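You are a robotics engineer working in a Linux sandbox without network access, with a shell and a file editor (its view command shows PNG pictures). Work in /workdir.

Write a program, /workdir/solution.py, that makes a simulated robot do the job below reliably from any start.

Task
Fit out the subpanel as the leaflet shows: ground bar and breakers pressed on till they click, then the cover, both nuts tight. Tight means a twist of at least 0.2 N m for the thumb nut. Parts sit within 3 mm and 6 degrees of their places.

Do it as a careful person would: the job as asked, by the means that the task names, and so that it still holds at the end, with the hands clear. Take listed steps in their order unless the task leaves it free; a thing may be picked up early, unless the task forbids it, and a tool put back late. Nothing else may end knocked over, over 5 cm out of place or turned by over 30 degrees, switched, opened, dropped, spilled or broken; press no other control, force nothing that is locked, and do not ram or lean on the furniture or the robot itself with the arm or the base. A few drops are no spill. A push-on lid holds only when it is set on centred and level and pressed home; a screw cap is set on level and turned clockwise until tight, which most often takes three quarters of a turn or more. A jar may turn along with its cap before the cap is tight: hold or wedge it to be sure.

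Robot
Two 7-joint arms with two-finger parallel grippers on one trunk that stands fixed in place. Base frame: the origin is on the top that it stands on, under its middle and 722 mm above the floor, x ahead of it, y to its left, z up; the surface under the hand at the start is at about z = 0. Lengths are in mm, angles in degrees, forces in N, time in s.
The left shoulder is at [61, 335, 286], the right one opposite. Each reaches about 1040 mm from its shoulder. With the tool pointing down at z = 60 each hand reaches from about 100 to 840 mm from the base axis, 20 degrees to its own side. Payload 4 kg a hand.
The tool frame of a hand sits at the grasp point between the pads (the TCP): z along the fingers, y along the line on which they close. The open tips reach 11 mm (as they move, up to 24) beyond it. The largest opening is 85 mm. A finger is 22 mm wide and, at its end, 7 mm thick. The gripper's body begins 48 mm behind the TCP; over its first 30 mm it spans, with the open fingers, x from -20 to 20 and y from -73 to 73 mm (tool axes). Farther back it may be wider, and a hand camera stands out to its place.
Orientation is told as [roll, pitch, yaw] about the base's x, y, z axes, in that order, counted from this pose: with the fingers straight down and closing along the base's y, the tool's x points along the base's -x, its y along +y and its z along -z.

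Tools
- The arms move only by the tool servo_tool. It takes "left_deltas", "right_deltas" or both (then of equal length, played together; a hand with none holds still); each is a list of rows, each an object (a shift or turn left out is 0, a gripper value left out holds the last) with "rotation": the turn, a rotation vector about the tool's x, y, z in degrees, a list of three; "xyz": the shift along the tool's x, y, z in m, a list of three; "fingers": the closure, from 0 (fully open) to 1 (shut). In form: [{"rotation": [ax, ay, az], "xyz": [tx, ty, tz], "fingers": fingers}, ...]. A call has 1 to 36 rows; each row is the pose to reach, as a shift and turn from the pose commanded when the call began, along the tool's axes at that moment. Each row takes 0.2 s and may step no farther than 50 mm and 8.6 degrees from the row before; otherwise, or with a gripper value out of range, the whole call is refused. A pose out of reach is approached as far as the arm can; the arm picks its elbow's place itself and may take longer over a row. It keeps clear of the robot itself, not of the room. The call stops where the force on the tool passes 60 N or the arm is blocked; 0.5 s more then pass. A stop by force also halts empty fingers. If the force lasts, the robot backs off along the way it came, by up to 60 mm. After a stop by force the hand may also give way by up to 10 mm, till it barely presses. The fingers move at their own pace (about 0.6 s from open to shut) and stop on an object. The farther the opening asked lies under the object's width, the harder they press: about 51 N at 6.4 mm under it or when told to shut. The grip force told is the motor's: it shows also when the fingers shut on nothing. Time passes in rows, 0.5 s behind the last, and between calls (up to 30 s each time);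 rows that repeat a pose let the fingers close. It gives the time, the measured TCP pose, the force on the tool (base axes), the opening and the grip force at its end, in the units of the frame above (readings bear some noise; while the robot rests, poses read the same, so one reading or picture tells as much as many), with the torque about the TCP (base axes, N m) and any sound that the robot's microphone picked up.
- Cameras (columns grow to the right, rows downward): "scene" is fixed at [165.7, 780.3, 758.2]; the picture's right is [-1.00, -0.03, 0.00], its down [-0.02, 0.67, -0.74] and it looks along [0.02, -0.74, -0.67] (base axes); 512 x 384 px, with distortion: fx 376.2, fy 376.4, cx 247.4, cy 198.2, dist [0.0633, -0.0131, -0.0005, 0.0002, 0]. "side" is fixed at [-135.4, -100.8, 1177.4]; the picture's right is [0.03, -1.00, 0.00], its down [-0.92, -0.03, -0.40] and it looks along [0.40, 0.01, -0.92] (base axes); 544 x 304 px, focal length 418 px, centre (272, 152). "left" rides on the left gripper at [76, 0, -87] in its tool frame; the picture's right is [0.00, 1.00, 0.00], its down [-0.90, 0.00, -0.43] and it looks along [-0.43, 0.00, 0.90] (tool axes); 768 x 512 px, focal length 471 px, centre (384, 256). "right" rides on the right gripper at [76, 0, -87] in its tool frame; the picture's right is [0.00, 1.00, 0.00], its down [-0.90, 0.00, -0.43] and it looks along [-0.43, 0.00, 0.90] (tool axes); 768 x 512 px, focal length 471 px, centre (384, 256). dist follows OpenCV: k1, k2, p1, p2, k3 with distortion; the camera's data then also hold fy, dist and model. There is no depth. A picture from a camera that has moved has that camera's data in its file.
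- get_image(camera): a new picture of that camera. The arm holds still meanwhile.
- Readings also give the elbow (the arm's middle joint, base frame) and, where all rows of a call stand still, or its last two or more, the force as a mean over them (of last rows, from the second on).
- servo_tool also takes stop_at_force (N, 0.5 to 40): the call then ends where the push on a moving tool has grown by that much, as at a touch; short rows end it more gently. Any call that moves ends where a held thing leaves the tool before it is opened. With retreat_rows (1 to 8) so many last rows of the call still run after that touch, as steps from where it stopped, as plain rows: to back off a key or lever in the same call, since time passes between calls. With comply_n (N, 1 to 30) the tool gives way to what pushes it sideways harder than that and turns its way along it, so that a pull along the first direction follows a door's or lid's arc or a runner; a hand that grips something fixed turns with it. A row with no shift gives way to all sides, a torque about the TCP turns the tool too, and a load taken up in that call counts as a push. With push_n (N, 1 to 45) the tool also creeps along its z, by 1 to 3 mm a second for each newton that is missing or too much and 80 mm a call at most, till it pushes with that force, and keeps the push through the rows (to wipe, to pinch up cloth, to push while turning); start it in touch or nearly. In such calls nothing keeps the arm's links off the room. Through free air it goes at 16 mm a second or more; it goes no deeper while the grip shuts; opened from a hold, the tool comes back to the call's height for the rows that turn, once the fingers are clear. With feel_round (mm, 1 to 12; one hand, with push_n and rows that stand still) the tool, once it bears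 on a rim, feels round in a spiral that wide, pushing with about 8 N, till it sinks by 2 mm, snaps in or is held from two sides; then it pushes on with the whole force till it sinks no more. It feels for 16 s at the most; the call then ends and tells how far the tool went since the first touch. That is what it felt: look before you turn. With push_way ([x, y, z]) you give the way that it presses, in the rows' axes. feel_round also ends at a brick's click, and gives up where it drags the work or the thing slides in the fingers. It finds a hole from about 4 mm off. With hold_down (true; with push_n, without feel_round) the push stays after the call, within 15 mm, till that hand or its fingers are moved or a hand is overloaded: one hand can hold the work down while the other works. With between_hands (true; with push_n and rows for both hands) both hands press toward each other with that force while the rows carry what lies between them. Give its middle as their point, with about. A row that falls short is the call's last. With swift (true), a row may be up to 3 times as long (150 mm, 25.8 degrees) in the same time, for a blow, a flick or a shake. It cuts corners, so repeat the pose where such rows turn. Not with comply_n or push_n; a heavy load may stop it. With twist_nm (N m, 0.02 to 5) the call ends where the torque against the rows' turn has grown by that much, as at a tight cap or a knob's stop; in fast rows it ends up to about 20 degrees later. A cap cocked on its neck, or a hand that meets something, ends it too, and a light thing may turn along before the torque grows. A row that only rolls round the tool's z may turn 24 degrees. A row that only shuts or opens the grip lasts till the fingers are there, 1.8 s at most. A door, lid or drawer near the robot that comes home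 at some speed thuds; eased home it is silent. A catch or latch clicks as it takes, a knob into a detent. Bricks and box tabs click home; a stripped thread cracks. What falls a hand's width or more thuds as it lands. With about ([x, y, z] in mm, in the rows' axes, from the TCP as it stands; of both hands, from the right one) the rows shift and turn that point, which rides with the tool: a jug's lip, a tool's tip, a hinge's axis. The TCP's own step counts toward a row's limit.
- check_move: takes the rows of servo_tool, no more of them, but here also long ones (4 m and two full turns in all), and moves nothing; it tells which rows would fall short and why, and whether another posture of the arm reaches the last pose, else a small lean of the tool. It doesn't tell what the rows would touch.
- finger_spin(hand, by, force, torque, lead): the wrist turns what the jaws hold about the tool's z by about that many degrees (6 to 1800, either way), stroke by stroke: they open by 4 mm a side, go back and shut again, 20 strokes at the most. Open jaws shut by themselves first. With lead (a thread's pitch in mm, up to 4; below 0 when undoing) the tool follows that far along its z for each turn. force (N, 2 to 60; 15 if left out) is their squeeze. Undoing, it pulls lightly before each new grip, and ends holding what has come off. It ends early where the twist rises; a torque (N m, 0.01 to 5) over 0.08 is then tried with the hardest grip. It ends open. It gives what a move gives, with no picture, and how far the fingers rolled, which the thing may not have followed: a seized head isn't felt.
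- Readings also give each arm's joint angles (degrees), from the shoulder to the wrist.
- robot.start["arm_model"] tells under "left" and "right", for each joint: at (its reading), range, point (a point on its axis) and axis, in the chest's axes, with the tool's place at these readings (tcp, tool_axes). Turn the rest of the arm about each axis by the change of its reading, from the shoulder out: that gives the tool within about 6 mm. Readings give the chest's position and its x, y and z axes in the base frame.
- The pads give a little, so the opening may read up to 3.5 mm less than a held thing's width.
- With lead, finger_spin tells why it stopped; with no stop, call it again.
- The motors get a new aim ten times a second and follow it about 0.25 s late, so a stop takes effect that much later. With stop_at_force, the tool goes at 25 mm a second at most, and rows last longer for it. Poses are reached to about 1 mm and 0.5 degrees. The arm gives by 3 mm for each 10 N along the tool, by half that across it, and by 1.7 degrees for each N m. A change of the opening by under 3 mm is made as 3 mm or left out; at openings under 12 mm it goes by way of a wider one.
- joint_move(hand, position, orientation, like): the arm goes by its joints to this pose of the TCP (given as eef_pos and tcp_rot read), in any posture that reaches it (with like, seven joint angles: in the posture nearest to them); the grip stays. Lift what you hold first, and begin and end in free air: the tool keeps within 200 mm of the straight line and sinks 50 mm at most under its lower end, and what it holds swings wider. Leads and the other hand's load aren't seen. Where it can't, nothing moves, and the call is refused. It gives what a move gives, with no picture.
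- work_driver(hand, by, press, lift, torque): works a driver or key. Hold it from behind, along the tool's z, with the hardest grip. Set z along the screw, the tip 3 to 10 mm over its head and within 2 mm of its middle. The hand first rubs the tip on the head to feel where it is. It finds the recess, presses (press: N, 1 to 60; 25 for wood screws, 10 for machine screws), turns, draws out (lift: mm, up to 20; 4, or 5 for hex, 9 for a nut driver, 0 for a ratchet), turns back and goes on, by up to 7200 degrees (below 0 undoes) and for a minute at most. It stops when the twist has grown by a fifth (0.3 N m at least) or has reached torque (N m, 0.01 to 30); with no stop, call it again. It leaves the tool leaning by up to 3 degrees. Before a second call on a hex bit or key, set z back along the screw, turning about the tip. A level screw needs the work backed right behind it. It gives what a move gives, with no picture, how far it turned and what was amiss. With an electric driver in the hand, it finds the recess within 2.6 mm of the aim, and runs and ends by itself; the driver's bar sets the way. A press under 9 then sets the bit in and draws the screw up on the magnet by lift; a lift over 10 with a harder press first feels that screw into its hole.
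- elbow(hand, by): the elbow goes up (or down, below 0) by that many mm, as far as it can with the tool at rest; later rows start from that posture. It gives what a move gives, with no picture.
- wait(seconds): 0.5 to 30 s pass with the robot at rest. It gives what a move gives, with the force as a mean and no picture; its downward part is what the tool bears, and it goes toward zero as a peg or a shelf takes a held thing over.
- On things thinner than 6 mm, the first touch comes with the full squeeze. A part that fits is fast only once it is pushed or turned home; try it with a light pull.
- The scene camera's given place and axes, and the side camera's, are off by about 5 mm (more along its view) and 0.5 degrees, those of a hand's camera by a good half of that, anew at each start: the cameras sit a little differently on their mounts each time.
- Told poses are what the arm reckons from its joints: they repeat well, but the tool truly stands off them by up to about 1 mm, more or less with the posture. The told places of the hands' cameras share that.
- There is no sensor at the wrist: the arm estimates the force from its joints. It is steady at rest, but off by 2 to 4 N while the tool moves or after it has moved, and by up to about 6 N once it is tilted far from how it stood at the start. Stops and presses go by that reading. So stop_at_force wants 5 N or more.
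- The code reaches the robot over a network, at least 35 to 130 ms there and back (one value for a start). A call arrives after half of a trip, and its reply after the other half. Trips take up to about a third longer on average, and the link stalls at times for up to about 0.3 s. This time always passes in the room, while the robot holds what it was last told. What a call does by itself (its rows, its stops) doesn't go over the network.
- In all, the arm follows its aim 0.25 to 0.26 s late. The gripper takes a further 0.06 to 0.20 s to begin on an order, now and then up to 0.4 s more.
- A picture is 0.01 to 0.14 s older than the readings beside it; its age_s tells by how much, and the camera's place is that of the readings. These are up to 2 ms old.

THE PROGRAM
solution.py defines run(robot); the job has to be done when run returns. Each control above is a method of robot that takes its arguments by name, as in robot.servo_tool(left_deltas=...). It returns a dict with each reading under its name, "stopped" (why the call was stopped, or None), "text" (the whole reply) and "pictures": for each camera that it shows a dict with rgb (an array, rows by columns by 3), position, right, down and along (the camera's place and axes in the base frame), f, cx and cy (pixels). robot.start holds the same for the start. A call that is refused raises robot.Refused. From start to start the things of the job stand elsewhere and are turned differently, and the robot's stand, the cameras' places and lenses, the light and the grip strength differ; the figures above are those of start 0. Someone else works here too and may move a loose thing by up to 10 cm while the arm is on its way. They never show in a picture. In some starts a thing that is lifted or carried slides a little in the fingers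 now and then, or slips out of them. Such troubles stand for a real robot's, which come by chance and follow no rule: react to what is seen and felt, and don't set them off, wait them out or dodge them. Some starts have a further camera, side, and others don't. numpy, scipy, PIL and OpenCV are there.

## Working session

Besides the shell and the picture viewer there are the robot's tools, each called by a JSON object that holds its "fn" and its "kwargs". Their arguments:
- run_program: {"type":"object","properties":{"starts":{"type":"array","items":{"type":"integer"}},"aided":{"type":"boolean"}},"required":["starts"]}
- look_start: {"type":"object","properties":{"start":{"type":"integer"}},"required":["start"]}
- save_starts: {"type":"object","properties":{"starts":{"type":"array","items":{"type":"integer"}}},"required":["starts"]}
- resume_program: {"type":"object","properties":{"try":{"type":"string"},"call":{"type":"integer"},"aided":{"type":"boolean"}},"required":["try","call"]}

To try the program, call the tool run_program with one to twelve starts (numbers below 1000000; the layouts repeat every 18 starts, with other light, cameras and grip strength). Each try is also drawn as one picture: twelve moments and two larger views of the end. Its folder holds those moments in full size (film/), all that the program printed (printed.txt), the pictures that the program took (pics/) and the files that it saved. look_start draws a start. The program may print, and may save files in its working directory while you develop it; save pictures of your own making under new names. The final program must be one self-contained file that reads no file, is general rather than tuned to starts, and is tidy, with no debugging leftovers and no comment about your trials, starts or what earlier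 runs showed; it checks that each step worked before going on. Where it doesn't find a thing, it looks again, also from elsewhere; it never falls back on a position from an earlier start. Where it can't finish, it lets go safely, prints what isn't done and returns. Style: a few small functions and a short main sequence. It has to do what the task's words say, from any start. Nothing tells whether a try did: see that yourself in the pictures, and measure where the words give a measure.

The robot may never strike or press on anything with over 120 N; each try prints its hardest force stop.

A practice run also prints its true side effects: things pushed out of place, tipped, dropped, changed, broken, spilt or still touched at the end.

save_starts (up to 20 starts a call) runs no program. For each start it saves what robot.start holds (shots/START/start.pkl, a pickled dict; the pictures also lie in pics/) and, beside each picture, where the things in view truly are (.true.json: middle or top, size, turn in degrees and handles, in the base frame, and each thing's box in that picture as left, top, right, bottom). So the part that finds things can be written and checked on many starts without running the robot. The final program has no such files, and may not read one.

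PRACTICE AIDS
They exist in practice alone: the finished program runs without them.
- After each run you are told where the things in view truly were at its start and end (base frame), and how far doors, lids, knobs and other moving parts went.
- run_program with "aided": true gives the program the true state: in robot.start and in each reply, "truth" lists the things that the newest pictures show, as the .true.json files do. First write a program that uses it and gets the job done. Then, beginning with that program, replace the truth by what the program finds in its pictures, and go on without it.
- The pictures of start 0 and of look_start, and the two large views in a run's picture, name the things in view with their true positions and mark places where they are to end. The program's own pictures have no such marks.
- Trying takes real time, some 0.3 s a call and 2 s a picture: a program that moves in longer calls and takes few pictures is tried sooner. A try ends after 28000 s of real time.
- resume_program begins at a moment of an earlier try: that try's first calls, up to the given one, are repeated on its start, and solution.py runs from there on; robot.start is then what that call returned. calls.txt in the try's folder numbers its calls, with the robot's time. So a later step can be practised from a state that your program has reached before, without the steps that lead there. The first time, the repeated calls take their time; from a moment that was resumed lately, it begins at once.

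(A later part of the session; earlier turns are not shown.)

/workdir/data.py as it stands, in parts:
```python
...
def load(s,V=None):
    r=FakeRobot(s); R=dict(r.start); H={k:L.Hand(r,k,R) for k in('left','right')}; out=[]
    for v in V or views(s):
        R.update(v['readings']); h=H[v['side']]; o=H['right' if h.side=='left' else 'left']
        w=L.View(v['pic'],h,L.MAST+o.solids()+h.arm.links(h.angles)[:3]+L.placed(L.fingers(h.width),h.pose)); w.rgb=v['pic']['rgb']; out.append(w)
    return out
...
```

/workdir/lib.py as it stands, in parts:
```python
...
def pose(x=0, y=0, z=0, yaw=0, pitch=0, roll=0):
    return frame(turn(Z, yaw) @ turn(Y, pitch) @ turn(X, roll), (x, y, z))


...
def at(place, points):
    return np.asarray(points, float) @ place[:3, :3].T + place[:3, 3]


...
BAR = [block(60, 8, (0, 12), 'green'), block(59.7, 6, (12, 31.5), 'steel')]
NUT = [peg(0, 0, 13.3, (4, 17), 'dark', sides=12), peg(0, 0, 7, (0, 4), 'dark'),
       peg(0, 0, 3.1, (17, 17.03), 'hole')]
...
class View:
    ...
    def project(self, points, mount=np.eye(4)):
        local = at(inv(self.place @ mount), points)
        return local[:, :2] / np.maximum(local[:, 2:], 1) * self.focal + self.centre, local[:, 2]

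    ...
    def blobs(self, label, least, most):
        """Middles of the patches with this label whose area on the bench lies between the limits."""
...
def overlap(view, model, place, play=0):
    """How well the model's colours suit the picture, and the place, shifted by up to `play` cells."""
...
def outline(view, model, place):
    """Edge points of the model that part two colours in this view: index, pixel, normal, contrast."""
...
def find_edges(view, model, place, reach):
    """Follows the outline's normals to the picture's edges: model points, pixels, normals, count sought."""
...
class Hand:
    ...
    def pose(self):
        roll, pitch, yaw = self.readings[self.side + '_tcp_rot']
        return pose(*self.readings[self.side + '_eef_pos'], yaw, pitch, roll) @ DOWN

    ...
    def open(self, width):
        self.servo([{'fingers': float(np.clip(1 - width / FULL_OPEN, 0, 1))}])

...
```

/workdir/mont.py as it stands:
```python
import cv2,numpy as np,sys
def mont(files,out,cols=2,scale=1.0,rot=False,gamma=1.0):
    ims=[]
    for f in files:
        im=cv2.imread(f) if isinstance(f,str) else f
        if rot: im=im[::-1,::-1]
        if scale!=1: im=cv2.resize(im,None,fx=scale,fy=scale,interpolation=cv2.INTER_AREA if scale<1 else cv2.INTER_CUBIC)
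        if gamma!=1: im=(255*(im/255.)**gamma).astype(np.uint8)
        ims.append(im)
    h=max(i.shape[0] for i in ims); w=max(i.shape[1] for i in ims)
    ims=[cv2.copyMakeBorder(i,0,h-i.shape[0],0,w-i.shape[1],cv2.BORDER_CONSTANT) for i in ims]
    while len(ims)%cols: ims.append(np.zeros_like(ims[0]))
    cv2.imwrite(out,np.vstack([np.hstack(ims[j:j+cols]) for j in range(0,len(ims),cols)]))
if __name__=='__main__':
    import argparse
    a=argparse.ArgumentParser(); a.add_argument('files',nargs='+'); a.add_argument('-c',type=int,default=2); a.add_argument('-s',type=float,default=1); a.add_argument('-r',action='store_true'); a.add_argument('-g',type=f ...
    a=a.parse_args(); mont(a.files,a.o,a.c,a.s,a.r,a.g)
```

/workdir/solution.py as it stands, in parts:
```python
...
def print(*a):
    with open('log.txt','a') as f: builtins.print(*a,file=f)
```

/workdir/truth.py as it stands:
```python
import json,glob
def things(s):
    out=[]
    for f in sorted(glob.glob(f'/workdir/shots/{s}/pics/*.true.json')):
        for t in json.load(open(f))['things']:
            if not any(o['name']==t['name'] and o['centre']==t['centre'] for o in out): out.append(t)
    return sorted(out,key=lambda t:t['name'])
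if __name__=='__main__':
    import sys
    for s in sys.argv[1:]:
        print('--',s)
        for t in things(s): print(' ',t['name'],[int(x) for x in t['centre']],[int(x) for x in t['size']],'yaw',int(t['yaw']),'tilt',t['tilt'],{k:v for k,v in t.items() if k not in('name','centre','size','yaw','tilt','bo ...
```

View /workdir/v/m.png

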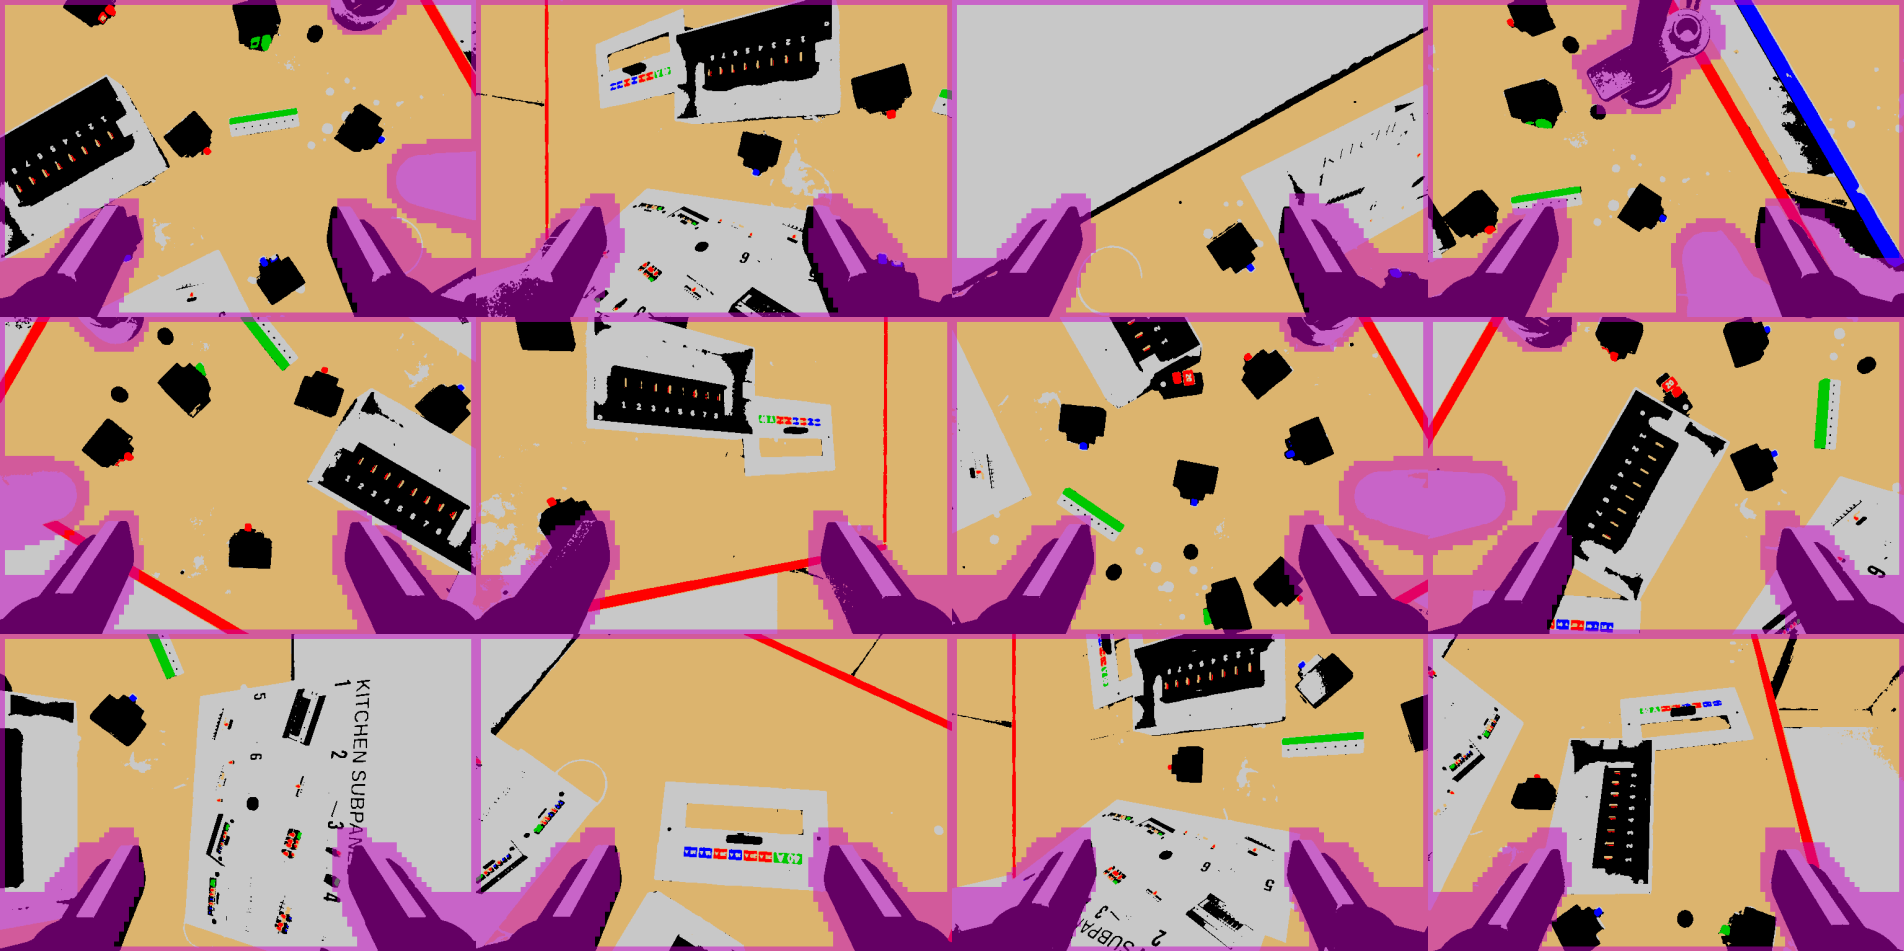

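```bash
cd /workdir; cat >> data.py <<'EOF'
def draw(v,model,P,s=4,gamma=.7,size=None):
    import cv2
    im=cv2.resize(v.rgb[...,::-1],None,fx=s,fy=s,interpolation=cv2.INTER_CUBIC); im=(255*(im/255.)**gamma).astype(np.uint8)
    idx,uv,n,_,_=L.outline(v,model,P); pts,px,nn,_=L.find_edges(v,model,P,2)
    for p in uv: cv2.circle(im,tuple(np.round((p+.5)*s-.5).astype(int)),2,(255,0,255),-1)
    for p in px: cv2.circle(im,tuple(np.round((p+.5)*s-.5).astype(int)),1,(0,255,255),-1)
    c=v.project(L.at(P,model.corners))[0]; lo=np.clip(c.min(0)-8,0,[700,450])*s; hi=(c.max(0)+8)*s
    im=im[int(lo[1]):int(hi[1]),int(lo[0]):int(hi[0])]
    if size: f=size/max(im.shape[:2]); im=cv2.resize(im,None,fx=f,fy=f,interpolation=cv2.INTER_AREA)
    return im
EOF
cat > t4.py <<'EOF'
from data import *
from lib import *
from mont import mont
K=dict(BREAKERS,bar=BAR,nut=NUT,cover=COVER,box=BOX)
O=pickle.load(open('/tmp/a.pkl','rb')); V={s:load(s) for s in(0,8)}
ims=[draw(V[o[0]][o[1]],K[o[2]].model,o[8],size=440) for o in O if o[2] in('red','green','bar') and o[0]==0][:6]+[draw(V[o[0]][o[1]],K[o[2]].model,o[8],2,size=440) for o in O if o[2]=='box' and o[5]>.2][:2]
mont(ims,'v/m.png',4)
print([(o[0],o[1],o[3].round().tolist(),*np.round(o[5:8],2).tolist()) for o in O if o[2] in('box','cover')])
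v=V[0][7]; b=v.blobs([GREEN],10,5000); print(b)
P=pose(303,-480,12,26); print(overlap(v,COVER.model,P,2)[0],COVER.match(v,P)[1])
EOF
python t4.py
```

```text
[(0, 4, [298.0, -183.0, 33.0], 0.36, 0.77, 0.56), (0, 5, [304.0, -179.0, 33.0], 0.42, 0.89, 0.97), (8, 0, [586.0, -2.0, 33.0], 0.44, 0.84, 0.81), (8, 1, [588.0, -1.0, 33.0], 0.47, 0.88, 0.94), (8, 5, [586.0, 4.0, 33.0], 0.36, 0.83, 0.83), (8, 6, [584.0, 4.0, 33.0], 0.39, 0.89, 0.94)]
[[100.23478261 313.22608696]
 [483.06306306 361.15315315]
 [490.5        354.36363636]
 [498.58333333 361.89393939]
 [512.         355.        ]
 [522.06603774 362.93396226]
 [512.         368.5       ]
 [  4.78461538 392.67692308]]
0.751363829758722 0.5705181225665927
```

View /workdir/v/m.png

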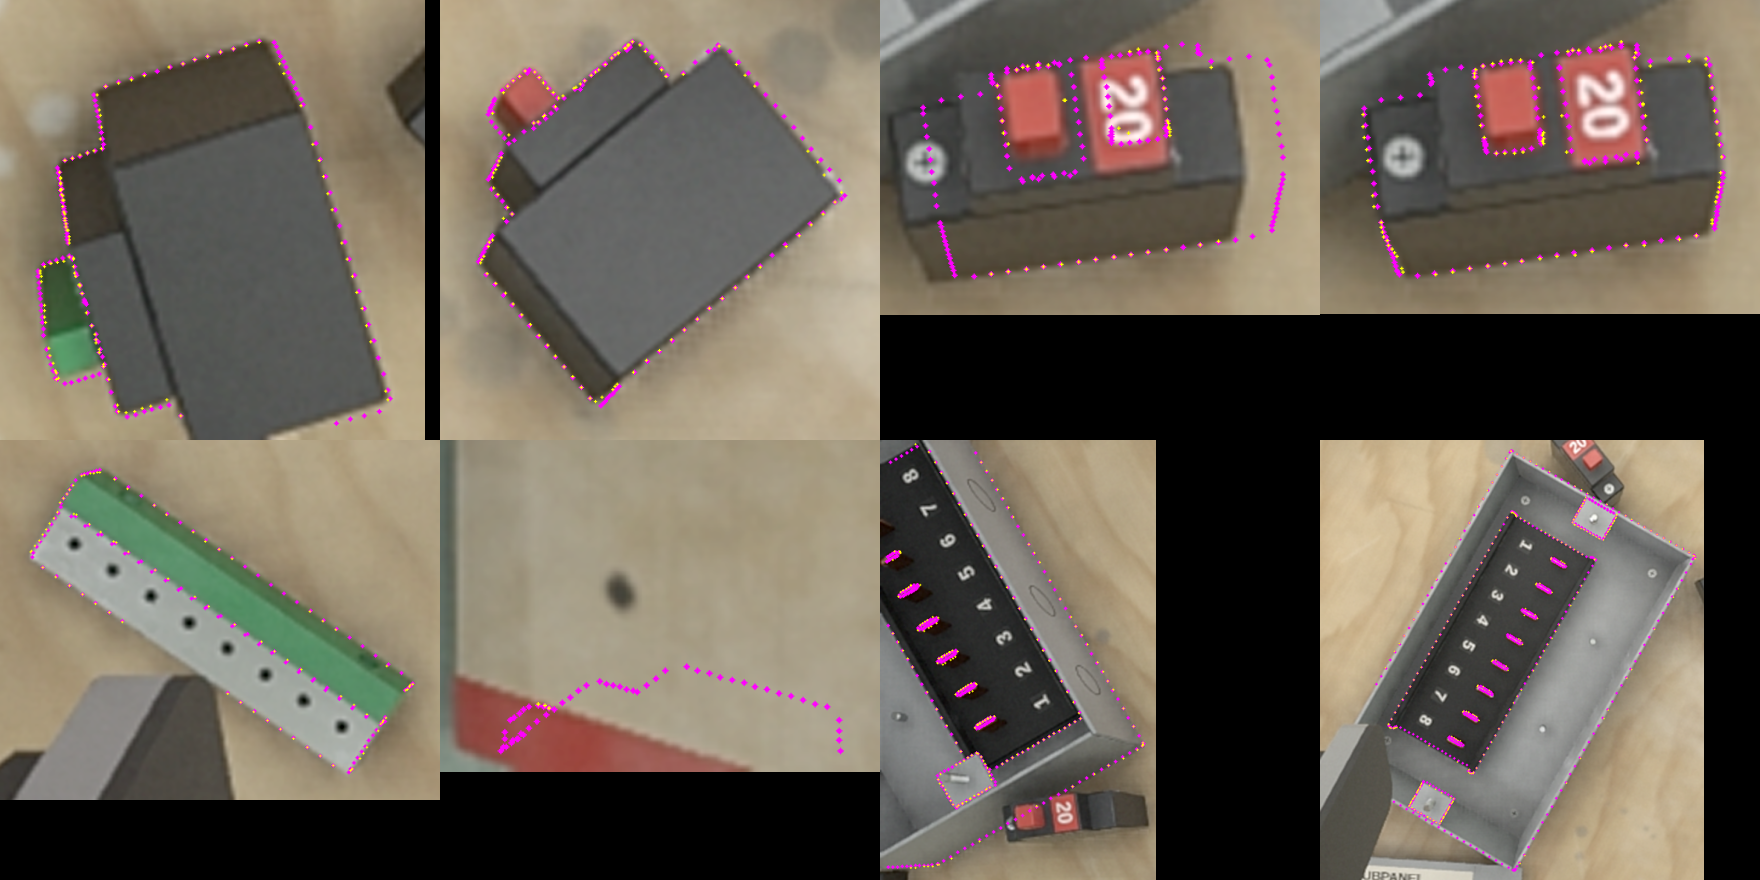

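```bash
cd /workdir; ls; wc -l src/*
```

```text
cal1.py
cal2.py
cal3.py
data.py
eng.py
k0.tmp
kin0.py
lib.py
meas.py
mk.sh
mock0.py
mont.py
par1.pkl
pics
runs
shots
solution.py
src
start0
t1.py
t2.py
t3.py
t4.py
tri.py
truth.py
v
xall.py
xall2.py
xall3.py
xl3.py
xl4.py
xlib.py
xlib2.py
  151 src/a_geometry.py
   51 src/b_parts.py
  165 src/c_arm.py
  237 src/d_vision.py
   73 src/e_hand.py
   37 src/x_survey.py
  714 total
```

```bash
cd /workdir; cat src/a_geometry.py src/b_parts.py
```

```text
"""Fits out the subpanel: ground bar, breakers, cover and thumb nuts, in the leaflet's order.

The hand cameras find the parts by matching their shapes. A part that lies the wrong way up or
out of the fitting hand's reach is first set down anew. Lengths are in mm, angles in degrees.
"""
from copy import copy
from itertools import product

import cv2
import numpy as np
from scipy.optimize import least_squares
from scipy.spatial.transform import Rotation

X, Y, Z = np.eye(3)
inv = np.linalg.inv


class Setback(Exception):
    """A step did not work; the text says why."""


# ---------------------------------------------------------------- geometry

def norm(v):
    return np.linalg.norm(v, axis=-1)


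def unit(v):
    return v / norm(v)[..., None]


def turn(axis, degrees):
    """Rotation matrices about a unit axis, for one angle or an array of them."""
    angle = np.radians(np.asarray(degrees, float))[..., None, None]
    x, y, z = axis
    cross = np.array([[0, -z, y], [z, 0, -x], [-y, x, 0]], float)
    return np.eye(3) + np.sin(angle) * cross + (1 - np.cos(angle)) * (cross @ cross)


def frame(rotation, position=(0, 0, 0)):
    matrix = np.eye(4)
    matrix[:3, :3], matrix[:3, 3] = rotation, position
    return matrix


def pose(x=0, y=0, z=0, yaw=0, pitch=0, roll=0):
    return frame(turn(Z, yaw) @ turn(Y, pitch) @ turn(X, roll), (x, y, z))


def squared(axes):
    """The rotation matrix nearest to these columns."""
    u, _, vt = np.linalg.svd(np.array(axes, float))
    return u @ vt


def screw(step):
    """The frame of a shift and a rotation vector, given as six numbers."""
    return frame(Rotation.from_rotvec(step[3:], degrees=True).as_matrix(), step[:3])


def step_between(start, end):
    """The shift and rotation vector that lead from one frame to another, in the first's axes."""
    move = inv(start) @ end
    return np.r_[move[:3, 3], Rotation.from_matrix(move[:3, :3]).as_rotvec(degrees=True)]


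def at(place, points):
    return np.asarray(points, float) @ place[:3, :3].T + place[:3, 3]


def prism(polygon, heights, colour, place=np.eye(4)):
    """A convex solid: its lower and upper ring of corners, and its colour."""
    rings = [[(x, y, z) for x, y in polygon] for z in heights]
    return at(place, rings), colour


def block(x, y, z, colour='grey', place=np.eye(4)):
    """A cuboid; each extent is a pair of limits or a half width."""
    (x0, x1), (y0, y1), z = (sorted(e) if np.ndim(e) else (-e, e) for e in (x, y, z))
    return prism([(x0, y0), (x1, y0), (x1, y1), (x0, y1)], z, colour, place)


def peg(x, y, radius, z, colour='grey', place=np.eye(4), sides=8):
    angles = np.arange(sides) * 2 * np.pi / sides
    return prism(np.c_[x + radius * np.cos(angles), y + radius * np.sin(angles)], z, colour, place)


def rod(start, end, radius):
    along = unit(np.subtract(end, start, dtype=float))
    across = unit(np.cross(along, np.eye(3)[np.abs(along).argmin()]))
    place = frame(np.c_[across, np.cross(along, across), along], start)
    return peg(0, 0, radius, (0, norm(np.subtract(end, start))), place=place)


def placed(solids, place):
    return [(at(place, rings), colour) for rings, colour in solids]


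class Body:
    """A union of convex solids that tells distances and where rays meet it."""

    def __init__(self, solids):
        self.solids = solids
        normals, offsets = [], []
        for (low, high), _ in solids:
            up = unit(high[0] - low[0])
            faces = np.vstack([unit(np.cross(np.roll(low, -1, 0) - low, up)), up, -up])
            normals.append(faces)
            offsets.append((faces * np.vstack([low, high[0], low[0]])).sum(1))
        self.first = np.cumsum([0] + [len(faces) for faces in normals[:-1]])
        self.normals, self.offsets = np.vstack(normals), np.concatenate(offsets)

    def distance(self, points):
        """A lower bound of each point's distance; below zero inside."""
        outside = self.normals @ points.reshape(-1, 3).T - self.offsets[:, None]
        nearest = np.min([part.max(0) for part in np.split(outside, self.first[1:])], 0)
        return nearest.reshape(points.shape[:-1])

    def cast(self, origin, rays):
        """For each ray the depth at which it meets the body (or inf), and the solid it meets."""
        slope = rays @ self.normals.T + 1e-9
        depth = (self.offsets - self.normals @ origin) / slope
        enter = np.maximum.reduceat(np.where(slope < 0, depth, -np.inf), self.first, 1)
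        leave = np.minimum.reduceat(np.where(slope > 0, depth, np.inf), self.first, 1)
        enter = np.where((enter < leave) & (enter > 0), enter, np.inf)
        return enter.min(1), enter.argmin(1)


def edge_points(solids, spacing):
    """Points spread along the solids' edges, and the edges' directions there."""
    points, directions = [], []
    for (low, high), _ in solids:
        starts = np.vstack([low, high, low])
        ends = np.vstack([np.roll(low, -1, 0), np.roll(high, -1, 0), high])
        for start, end in zip(starts, ends):
            length = norm(end - start)
            count = int(np.ceil(length / spacing(length))) if length > 1.2 else 0
            points += [start + (end - start) * (i + 1) / (count + 1) for i in range(count)]
            directions += [(end - start) / length] * count
    return np.array(points), np.array(directions)


def skin_points(solids, spacing):
    """Points on the faces of cuboids, their corners included."""
    points = []
    for (low, high), _ in solids:
        edges = np.array([low[1], low[3], high[0]]) - low[0]
        grid = np.array(list(product(*(np.linspace(0, 1, int(n / spacing) + 2) for n in norm(edges)))))
        points.append(low[0] + grid[(grid % 1 == 0).any(1)] @ edges)
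    return np.vstack(points)


# ---------------------------------------------------------------- the things of the job

PITCH = 25.4
SLOT_COLOURS = {0: 'green', 2: 'red', 3: 'red', 5: 'red', 4: 'blue', 6: 'blue', 7: 'blue'}
STUD_X = 129.2


def breaker(colour):
    half = 24.7 if colour == 'green' else 12
    return [block(half, 36, (0, 48), 'dark'), block(half - .6, 21, (48, 62), 'dark'),
            block(half - 5.3, (-12, -1), (62, 74), colour),
            block(half - 1.2, (5, 20), (62, 62.05), colour)]


def slot_span(slot):
    return (slot - 4) * PITCH, (slot - (2 if SLOT_COLOURS[slot] == 'green' else 3)) * PITCH


def cover():
    plate = [block(145, y, (0, 2)) for y in ((-3.5, 85), (-85, -48.5))]
    plate += [block((side * 102.3, side * 145), 85, (0, 2)) for side in (-1, 1)]
    squares = [block(np.add(slot_span(slot), (.65, -.65)), (27.7, 45.4), (2, 2.06), colour)
               for slot, colour in SLOT_COLOURS.items()]
    holes = [peg(side * STUD_X, 0, 4, (2, 2.03), 'hole') for side in (-1, 1)]
    return plate + squares + holes + [block(102, (25.6, 78), (2, 2.03), 'paper'),
                                      block(29.5, (6.5, 18.5), (2, 24), 'dark')]


def box():
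    solids = [block(142.5, 82.5, (0, 2.5)), block(107.4, (-68.7, 16.2), (2.5, 12), 'black')]
    solids += [block(108, y, (12, 23.8), 'black') for y in ((-68.8, -64), (11.8, 16.6))]
    for side in (-1, 1):
        solids += [block(145, (side * 82.5, side * 85), (0, 65.7)),
                   block((side * 142.5, side * 145), 85, (0, 65.7)),
                   block((side * 119.7, side * 142.5), 14, (62.9, 65.9), 'rim')]
    return solids + [block((x - 1.25, x + 1.25), (-17, -3), (29, 29.5), 'copper')
                     for x in (np.arange(8) - 3.5) * PITCH]


def bar():
    return [block(60, 8, (0, 12), 'green'), block(59.7, 6, (12, 31.5), 'steel')]


def nut():
    return [peg(0, 0, 13.3, (4, 17), 'dark', sides=12), peg(0, 0, 7, (0, 4), 'dark'),
            peg(0, 0, 3.1, (17, 17.03), 'hole')]


LEAFLET = [block(210, (0, 297), (-3, 0), 'paper', pose(y=-95, z=6, roll=60))]
```

```bash
cd /workdir; cat src/c_arm.py src/e_hand.py src/x_survey.py
```

```text
# ---------------------------------------------------------------- the robot's body

FULL_OPEN = 85
DOWN = pose(pitch=180)                      # the tool at roll, pitch and yaw 0
CAMERA = frame(np.c_[Y, (-.9027, 0, -.4303), (-.4303, 0, .9027)], (76, 0, -87))
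REST_POSTURE = np.array([0, -25, 0, 75, 0, 110, 0.])
MAST = [peg(0, 0, 54, (0, 80)), block((-108, 78), 34, (70, 128)),
        rod((0, 0, 100), (-260, 0, 1200), 26)]
PALM = [block(20, 73, (-93, -48)), block(38, 38, (-170, -78)), block((-56, -32), 16, (-122, -80)),
        block((62, 102), 15, (-116, -81)), block((30, 84), 46, (-162, -116))]


def tip_reach(width):
    """How far the fingertips reach beyond the TCP at this opening."""
    return np.sqrt(57.5 ** 2 - (width / 2 - 5.7) ** 2) - 33


def fingers(width):
    tip = tip_reach(width)
    pieces = [(11, 7, 38, 0), (11, 14, 38, 8), (14, 24, 44, 36), (16, 32, tip + 50, 43)]
    return [block(half, (side * width / 2, side * (width / 2 + thick)), (tip - back, tip - front))
            for half, thick, back, front in pieces for side in (-1, 1)]


def zyz_angles(rotation, flip):
    first = np.arctan2(rotation[:, 1, 2] * flip, rotation[:, 0, 2] * flip)
    second = np.arccos(np.clip(rotation[:, 2, 2], -1, 1)) * flip
    third = np.arctan2(rotation[:, 2, 1] * flip, -rotation[:, 2, 0] * flip)
    return np.degrees(np.c_[first, second, third])


class Arm:
    """Kinematics of one arm, from the model that the robot tells."""

    def __init__(self, model, chest):
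        points = np.array(model['point'] + [model['tcp']], float) + chest
        axes = unit(np.array(model['axis'], float))
        tool = squared(np.transpose(model['tool_axes']))
        for j, reading in enumerate(model['at']):
            undo = turn(axes[j], -reading)
            points[j + 1:] = (points[j + 1:] - points[j]) @ undo.T + points[j]
            axes[j + 1:] = axes[j + 1:] @ undo.T
            tool = undo @ tool
        self.points, self.axes, self.tool = points, axes, tool
        self.low, self.high = np.transpose(model['range'])
        self.shoulder = np.r_[points[0, :2], points[1, 2]]
        self.upper, self.fore, self.hand = np.diff(points[[1, 3, 5, 7], 2])

    def forward(self, angles):
        """Joint points with the TCP last, tool rotations and joint axes, for rows of angles."""
        rotation = np.tile(np.eye(3), (len(angles), 1, 1))
        points, axes = [np.tile(self.points[0], (len(angles), 1))], []
        for j in range(7):
            axes.append(rotation @ self.axes[j])
            rotation = rotation @ turn(self.axes[j], angles[:, j])
            points.append(points[-1] + rotation @ (self.points[j + 1] - self.points[j]))
        return np.stack(points, 1), rotation @ self.tool, np.stack(axes, 1)

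    def tool_pose(self, angles):
        points, rotation, _ = self.forward(angles[None])
        return frame(rotation[0], points[0, 7])

    def follow(self, angles, target):
        """Moves rows of angles to the target by small steps; also tells which get there well."""
        for _ in range(5):
            points, rotation, axes = self.forward(angles)
            twist = target[:3, :3] @ rotation.swapaxes(1, 2)
            twist = (twist - twist.swapaxes(1, 2))[:, [2, 0, 1], [1, 2, 0]] / 2
            error = np.c_[target[:3, 3] - points[:, 7], 300 * twist]
            rates = np.concatenate([np.cross(axes, points[:, 7:] - points[:, :7]), 300 * axes], 2)
            gain = np.linalg.solve(rates.swapaxes(1, 2) @ rates + 100 * np.eye(6), error[..., None])
            angles = angles + np.degrees(rates @ gain)[..., 0]
        return angles, (norm(error) < 1) & (self.leeway(angles) > 0)

    def leeway(self, angles):
        """Degrees left before a joint nears its end or the elbow or the wrist is stretched."""
        ends = np.minimum(angles - self.low, self.high - angles) - [8, 5, 8, 2, 8, 4, 8]
        return np.min([ends.min(1), angles[:, 3] - 20, np.abs(angles[:, 5]) - 12], 0)

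    def postures(self, target):
        """Joint angles that reach the target, with the elbow swung out by various amounts."""
        line = target[:3, 3] - self.hand * target[:3, 2] - self.shoulder
        span, line = norm(line), unit(line)
        bend = (span ** 2 - self.upper ** 2 - self.fore ** 2) / (2 * self.upper * self.fore)
        if not -.83 < bend < .95:
            return np.zeros((0, 7))
        bend = np.degrees(np.arccos(bend))
        ahead = (span ** 2 + self.upper ** 2 - self.fore ** 2) / (2 * span)
        up = turn(line, [.1, 20, -20, 45, -45]) @ unit(Z - line * line[2])
        z = unit(ahead * line + np.sqrt(self.upper ** 2 - ahead ** 2) * up)
        y = unit(np.cross(up, line))
        shoulder = np.stack([np.cross(y, z), y, z], 2)
        wrist = (shoulder @ turn(Y, bend)).swapaxes(1, 2) @ target[:3, :3] @ self.tool.T
        angles = np.vstack([np.c_[zyz_angles(shoulder, f), [bend] * len(up), zyz_angles(wrist, g)]
                            for f, g in product((1, -1), repeat=2)])
        angles *= np.sign(self.axes[:, 1] + self.axes[:, 2])
        angles, good = self.follow(angles[(np.abs(angles[:, [0, 2, 4]]) < [150, 110, 150]).all(1)], target)
        return angles[good]

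    def links(self, angles):
        """The arm as solids, without its hand."""
        points = self.forward(angles[None])[0][0]
        foot, elbow, wrist, tcp = self.shoulder * [1, 1, 0], points[3], points[5], points[7]
        joints = [(foot, self.shoulder), (self.shoulder, elbow), (elbow, wrist)]
        return [rod(a, b + 50 * unit(b - a), 62) for a, b in joints] + [
            rod(wrist + 50 * unit(wrist - tcp), (wrist + tcp) / 2, 54)]


class Space:
    """Tells how freely an arm moves among obstacles, with its fingers and what they hold."""

    def __init__(self, arm, obstacles, width, load=()):
        self.arm, self.obstacles = arm, Body(obstacles + [rod(arm.shoulder * [1, 1, 0], arm.shoulder, 56)])
        self.others = Body(obstacles)
        near, far = skin_points(fingers(width), 14), skin_points(PALM + list(load), 28)
        self.skin = np.vstack([near, far])
        self.padding = np.r_[[2.] * len(near), [8.] * len(far)]

    def hand_room(self, tools):
        """The hand's clearance at each of these tool poses."""
        skins = np.array([at(tool, self.skin) for tool in tools])
        return np.minimum(self.obstacles.distance(skins) - self.padding, skins[..., 2] - self.padding).min(1)

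    def arm_room(self, angles):
        """The links' clearance, from the obstacles and from the hand, at each row of angles."""
        points, rotation, _ = self.arm.forward(angles)
        shoulder, elbow, wrist, tcp = (points[:, [j]] for j in (1, 3, 5, 7))
        share = np.linspace(0, 1, 9)[:, None]
        upper = shoulder + share[2:] * (elbow - shoulder)
        lower = np.concatenate([elbow + share * (wrist - elbow), wrist + share[:4] * (tcp - wrist)], 1)
        skin = tcp + self.skin[::7] @ rotation.swapaxes(1, 2)
        return np.min([self.others.distance(upper).min(1) - 65,
                       np.minimum(self.obstacles.distance(lower), lower[..., 2]).min(1) - 55,
                       norm(skin[:, None] - upper[:, :, None]).min((1, 2)) - 75], 0)

    def room(self, angles):
        points, rotations, _ = self.arm.forward(angles)
        tools = [frame(rotation, tcp) for rotation, tcp in zip(rotations, points[:, 7])]
        return np.minimum(self.hand_room(tools), self.arm_room(angles))

    def passable(self, stops):
        """Whether the joints can run straight from stop to stop, with less room only near the ends."""
        legs = [np.linspace(a, b, int(np.abs(b - a).max() / 4) + 2) for a, b in zip(stops, stops[1:])]
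        angles = np.vstack(legs)
        first, last = (room - 1 + np.abs(angles - end).max(1)
                       for room, end in zip(self.room(angles[[0, -1]]), angles[[0, -1]]))
        needed = np.minimum(np.minimum(first, last), 25)
        return all((self.room(angles[rows]) >= needed[rows]).all()
                   for rows in (slice(2, None, 5), slice(None)) if len(angles[rows]))

    def route(self, start, end):
        """Stops that lead clear of everything from one posture to another, or None."""
        if self.passable([start, end]):
            return [start, end]
        dice = np.random.default_rng(0)
        for spread in np.linspace(0, 1, 60):
            stops = np.array([start, end])
            share = dice.uniform(.1, .25 + spread, (2, 1)) * [spread, 1, 1, 1, spread, spread, 0]
            stops += (REST_POSTURE - stops) * share.clip(0, 1) + dice.normal(0, 20 * spread, (2, 7))
            stops = stops.clip(self.arm.low + 8, self.arm.high - 8)
            if self.passable([start, *stops, end]):
                return [start, *stops, end]
        return None


# ---------------------------------------------------------------- moving a hand

class Hand:
    """One arm with its gripper and its camera."""

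    def __init__(self, robot, side, readings):
        self.robot, self.side, self.readings = robot, side, readings
        self.arm = Arm(robot.start['arm_model'][side], robot.start['chest position'])
        self.aim = self.pose
        self.mount = np.eye(4)
        self.load = []

    @property
    def pose(self):
        roll, pitch, yaw = self.readings[self.side + '_tcp_rot']
        return pose(*self.readings[self.side + '_eef_pos'], yaw, pitch, roll) @ DOWN

    @property
    def angles(self):
        return np.array(self.readings[self.side + '_joint angles'], float)

    @property
    def width(self):
        return float(np.clip(self.readings[self.side + '_width'], 0, FULL_OPEN))

    def solids(self):
        return self.arm.links(self.angles) + placed(PALM + fingers(self.width), self.pose)

    def call(self, control, **arguments):
        try:
            reply = getattr(self.robot, control)(**arguments)
        except self.robot.Refused as refusal:
            raise Setback(f'{control} was refused: {refusal}') from None
        self.readings.update(reply)
        return reply

    def servo(self, rows, **options):
        reply = self.call('servo_tool', **{self.side + '_deltas': rows}, **options)
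        if reply['stopped']:
            self.aim = self.pose
        return reply

    def open(self, width):
        self.servo([{'fingers': float(np.clip(1 - width / FULL_OPEN, 0, 1))}])

    def slide(self, target, stride=20, **options):
        """Moves the tool in a straight line, by so many mm a row."""
        step = step_between(self.aim, target)
        count = int(min(36, max(norm(step[:3]) / stride, norm(step[3:]) / 5) + 1))
        rows = [{'xyz': (part[:3] / 1000).tolist(), 'rotation': part[3:].tolist()}
                for part in np.linspace(0, step, count + 1)[1:]]
        self.aim = target
        return self.servo(rows, **options)

    def travel(self, stops):
        """Moves by the joints through the stops, in pieces short enough to be taken straight."""
        for start, end in zip(stops, stops[1:]):
            for angles in np.linspace(start, end, int(np.abs(end - start).max() / 55) + 2)[1:]:
                target = self.arm.tool_pose(angles)
                rpy = Rotation.from_matrix((target @ DOWN)[:3, :3]).as_euler('xyz', degrees=True)
                reply = self.call('joint_move', hand=self.side, position=target[:3, 3].tolist(),
                                  orientation=rpy.tolist(), like=angles.tolist())
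                self.aim = self.pose if reply['stopped'] else target
                if reply['stopped']:
                    raise Setback(reply['stopped'])

    def effort(self, angles):
        """A rank for rows of joint angles: a short way there, and an easy posture."""
        way = np.abs(angles - self.angles)
        return (.4 * way.max(1) + .1 * way.sum(1) + np.abs(angles[:, [0, 2, 4]]) @ [.5, .7, .4]
                + 3 * np.maximum(15 - self.arm.leeway(angles), 0))

import pickle,time
def wall(yaw, distance):
    return block((distance, distance + 500), 2000, (0, 2000), place=pose(yaw=yaw))
CAGE=[block(2000,2000,(-10,290)),wall(0,540),wall(45,560),wall(-45,560),wall(90,480),wall(-90,480),wall(180,300)]
def camera_tool(target,distance,bearing,lean,roll):
    return pose(*target,yaw=bearing,pitch=lean)@pose(z=distance)@DOWN@pose(yaw=roll)@inv(CAMERA)
def view(hand,other,target,obst,dist):
    sp=Space(hand.arm,obst+MAST+other.solids(),85)
    for lean in (0,15,30,42):
        C=[]
        for b,r in product(range(0,360,30),(0,90,180,270) if lean else (0,)):
            T=camera_tool(target,dist/np.cos(np.radians(lean)),b,lean,r)
            if T[2,2]>-.4 or sp.hand_room([T])[0]<10: continue
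            Q=hand.arm.postures(T)
            if len(Q): C+=list(Q[sp.arm_room(Q)>10])
        if C:
            C=np.array(C)
            for q in C[np.argsort(hand.effort(C))][:3]:
                stops=sp.route(hand.angles,q)
                if stops:
                    try: hand.travel(stops)
                    except Setback as e: print('  ',e,np.round(stops)); continue
                    print(hand.side,target,'lean',lean,len(stops),q.round(),(hand.angles-q).round(),hand.readings['time_s']); return True
    print(hand.side,target,'no view'); return False
def park(hand,other,obst):
    q=REST_POSTURE.copy(); q[6]=np.clip(hand.angles[6],-120,120)
    sp=Space(hand.arm,obst+MAST+other.solids(),85); stops=sp.route(hand.angles,q); print('park',stops and len(stops)); hand.travel(stops)
def run(robot):
    R=dict(robot.start); H=[Hand(robot,s,R) for s in('left','right')]; n=0
    for h in H: h.slide(pose(z=max(0,400-h.pose[2,3]))@h.pose)
    park(H[1],H[0],[]); park(H[0],H[1],[])
    for h,o,s in((H[0],H[1],1),(H[1],H[0],-1)):
        for t in [(330,130),(680,160),(380,520),(60,560),(40,140)]:
            if view(h,o,(t[0],t[1]*s,0),CAGE,520):
                pic=robot.get_image(camera=h.side)['pictures'][h.side]
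                pickle.dump(dict(pic=pic,side=h.side,readings={k:v for k,v in R.items() if k not in('pictures','truth')}),open(f'view{n:03d}.pkl','wb')); n+=1
        park(h,o,CAGE)
```

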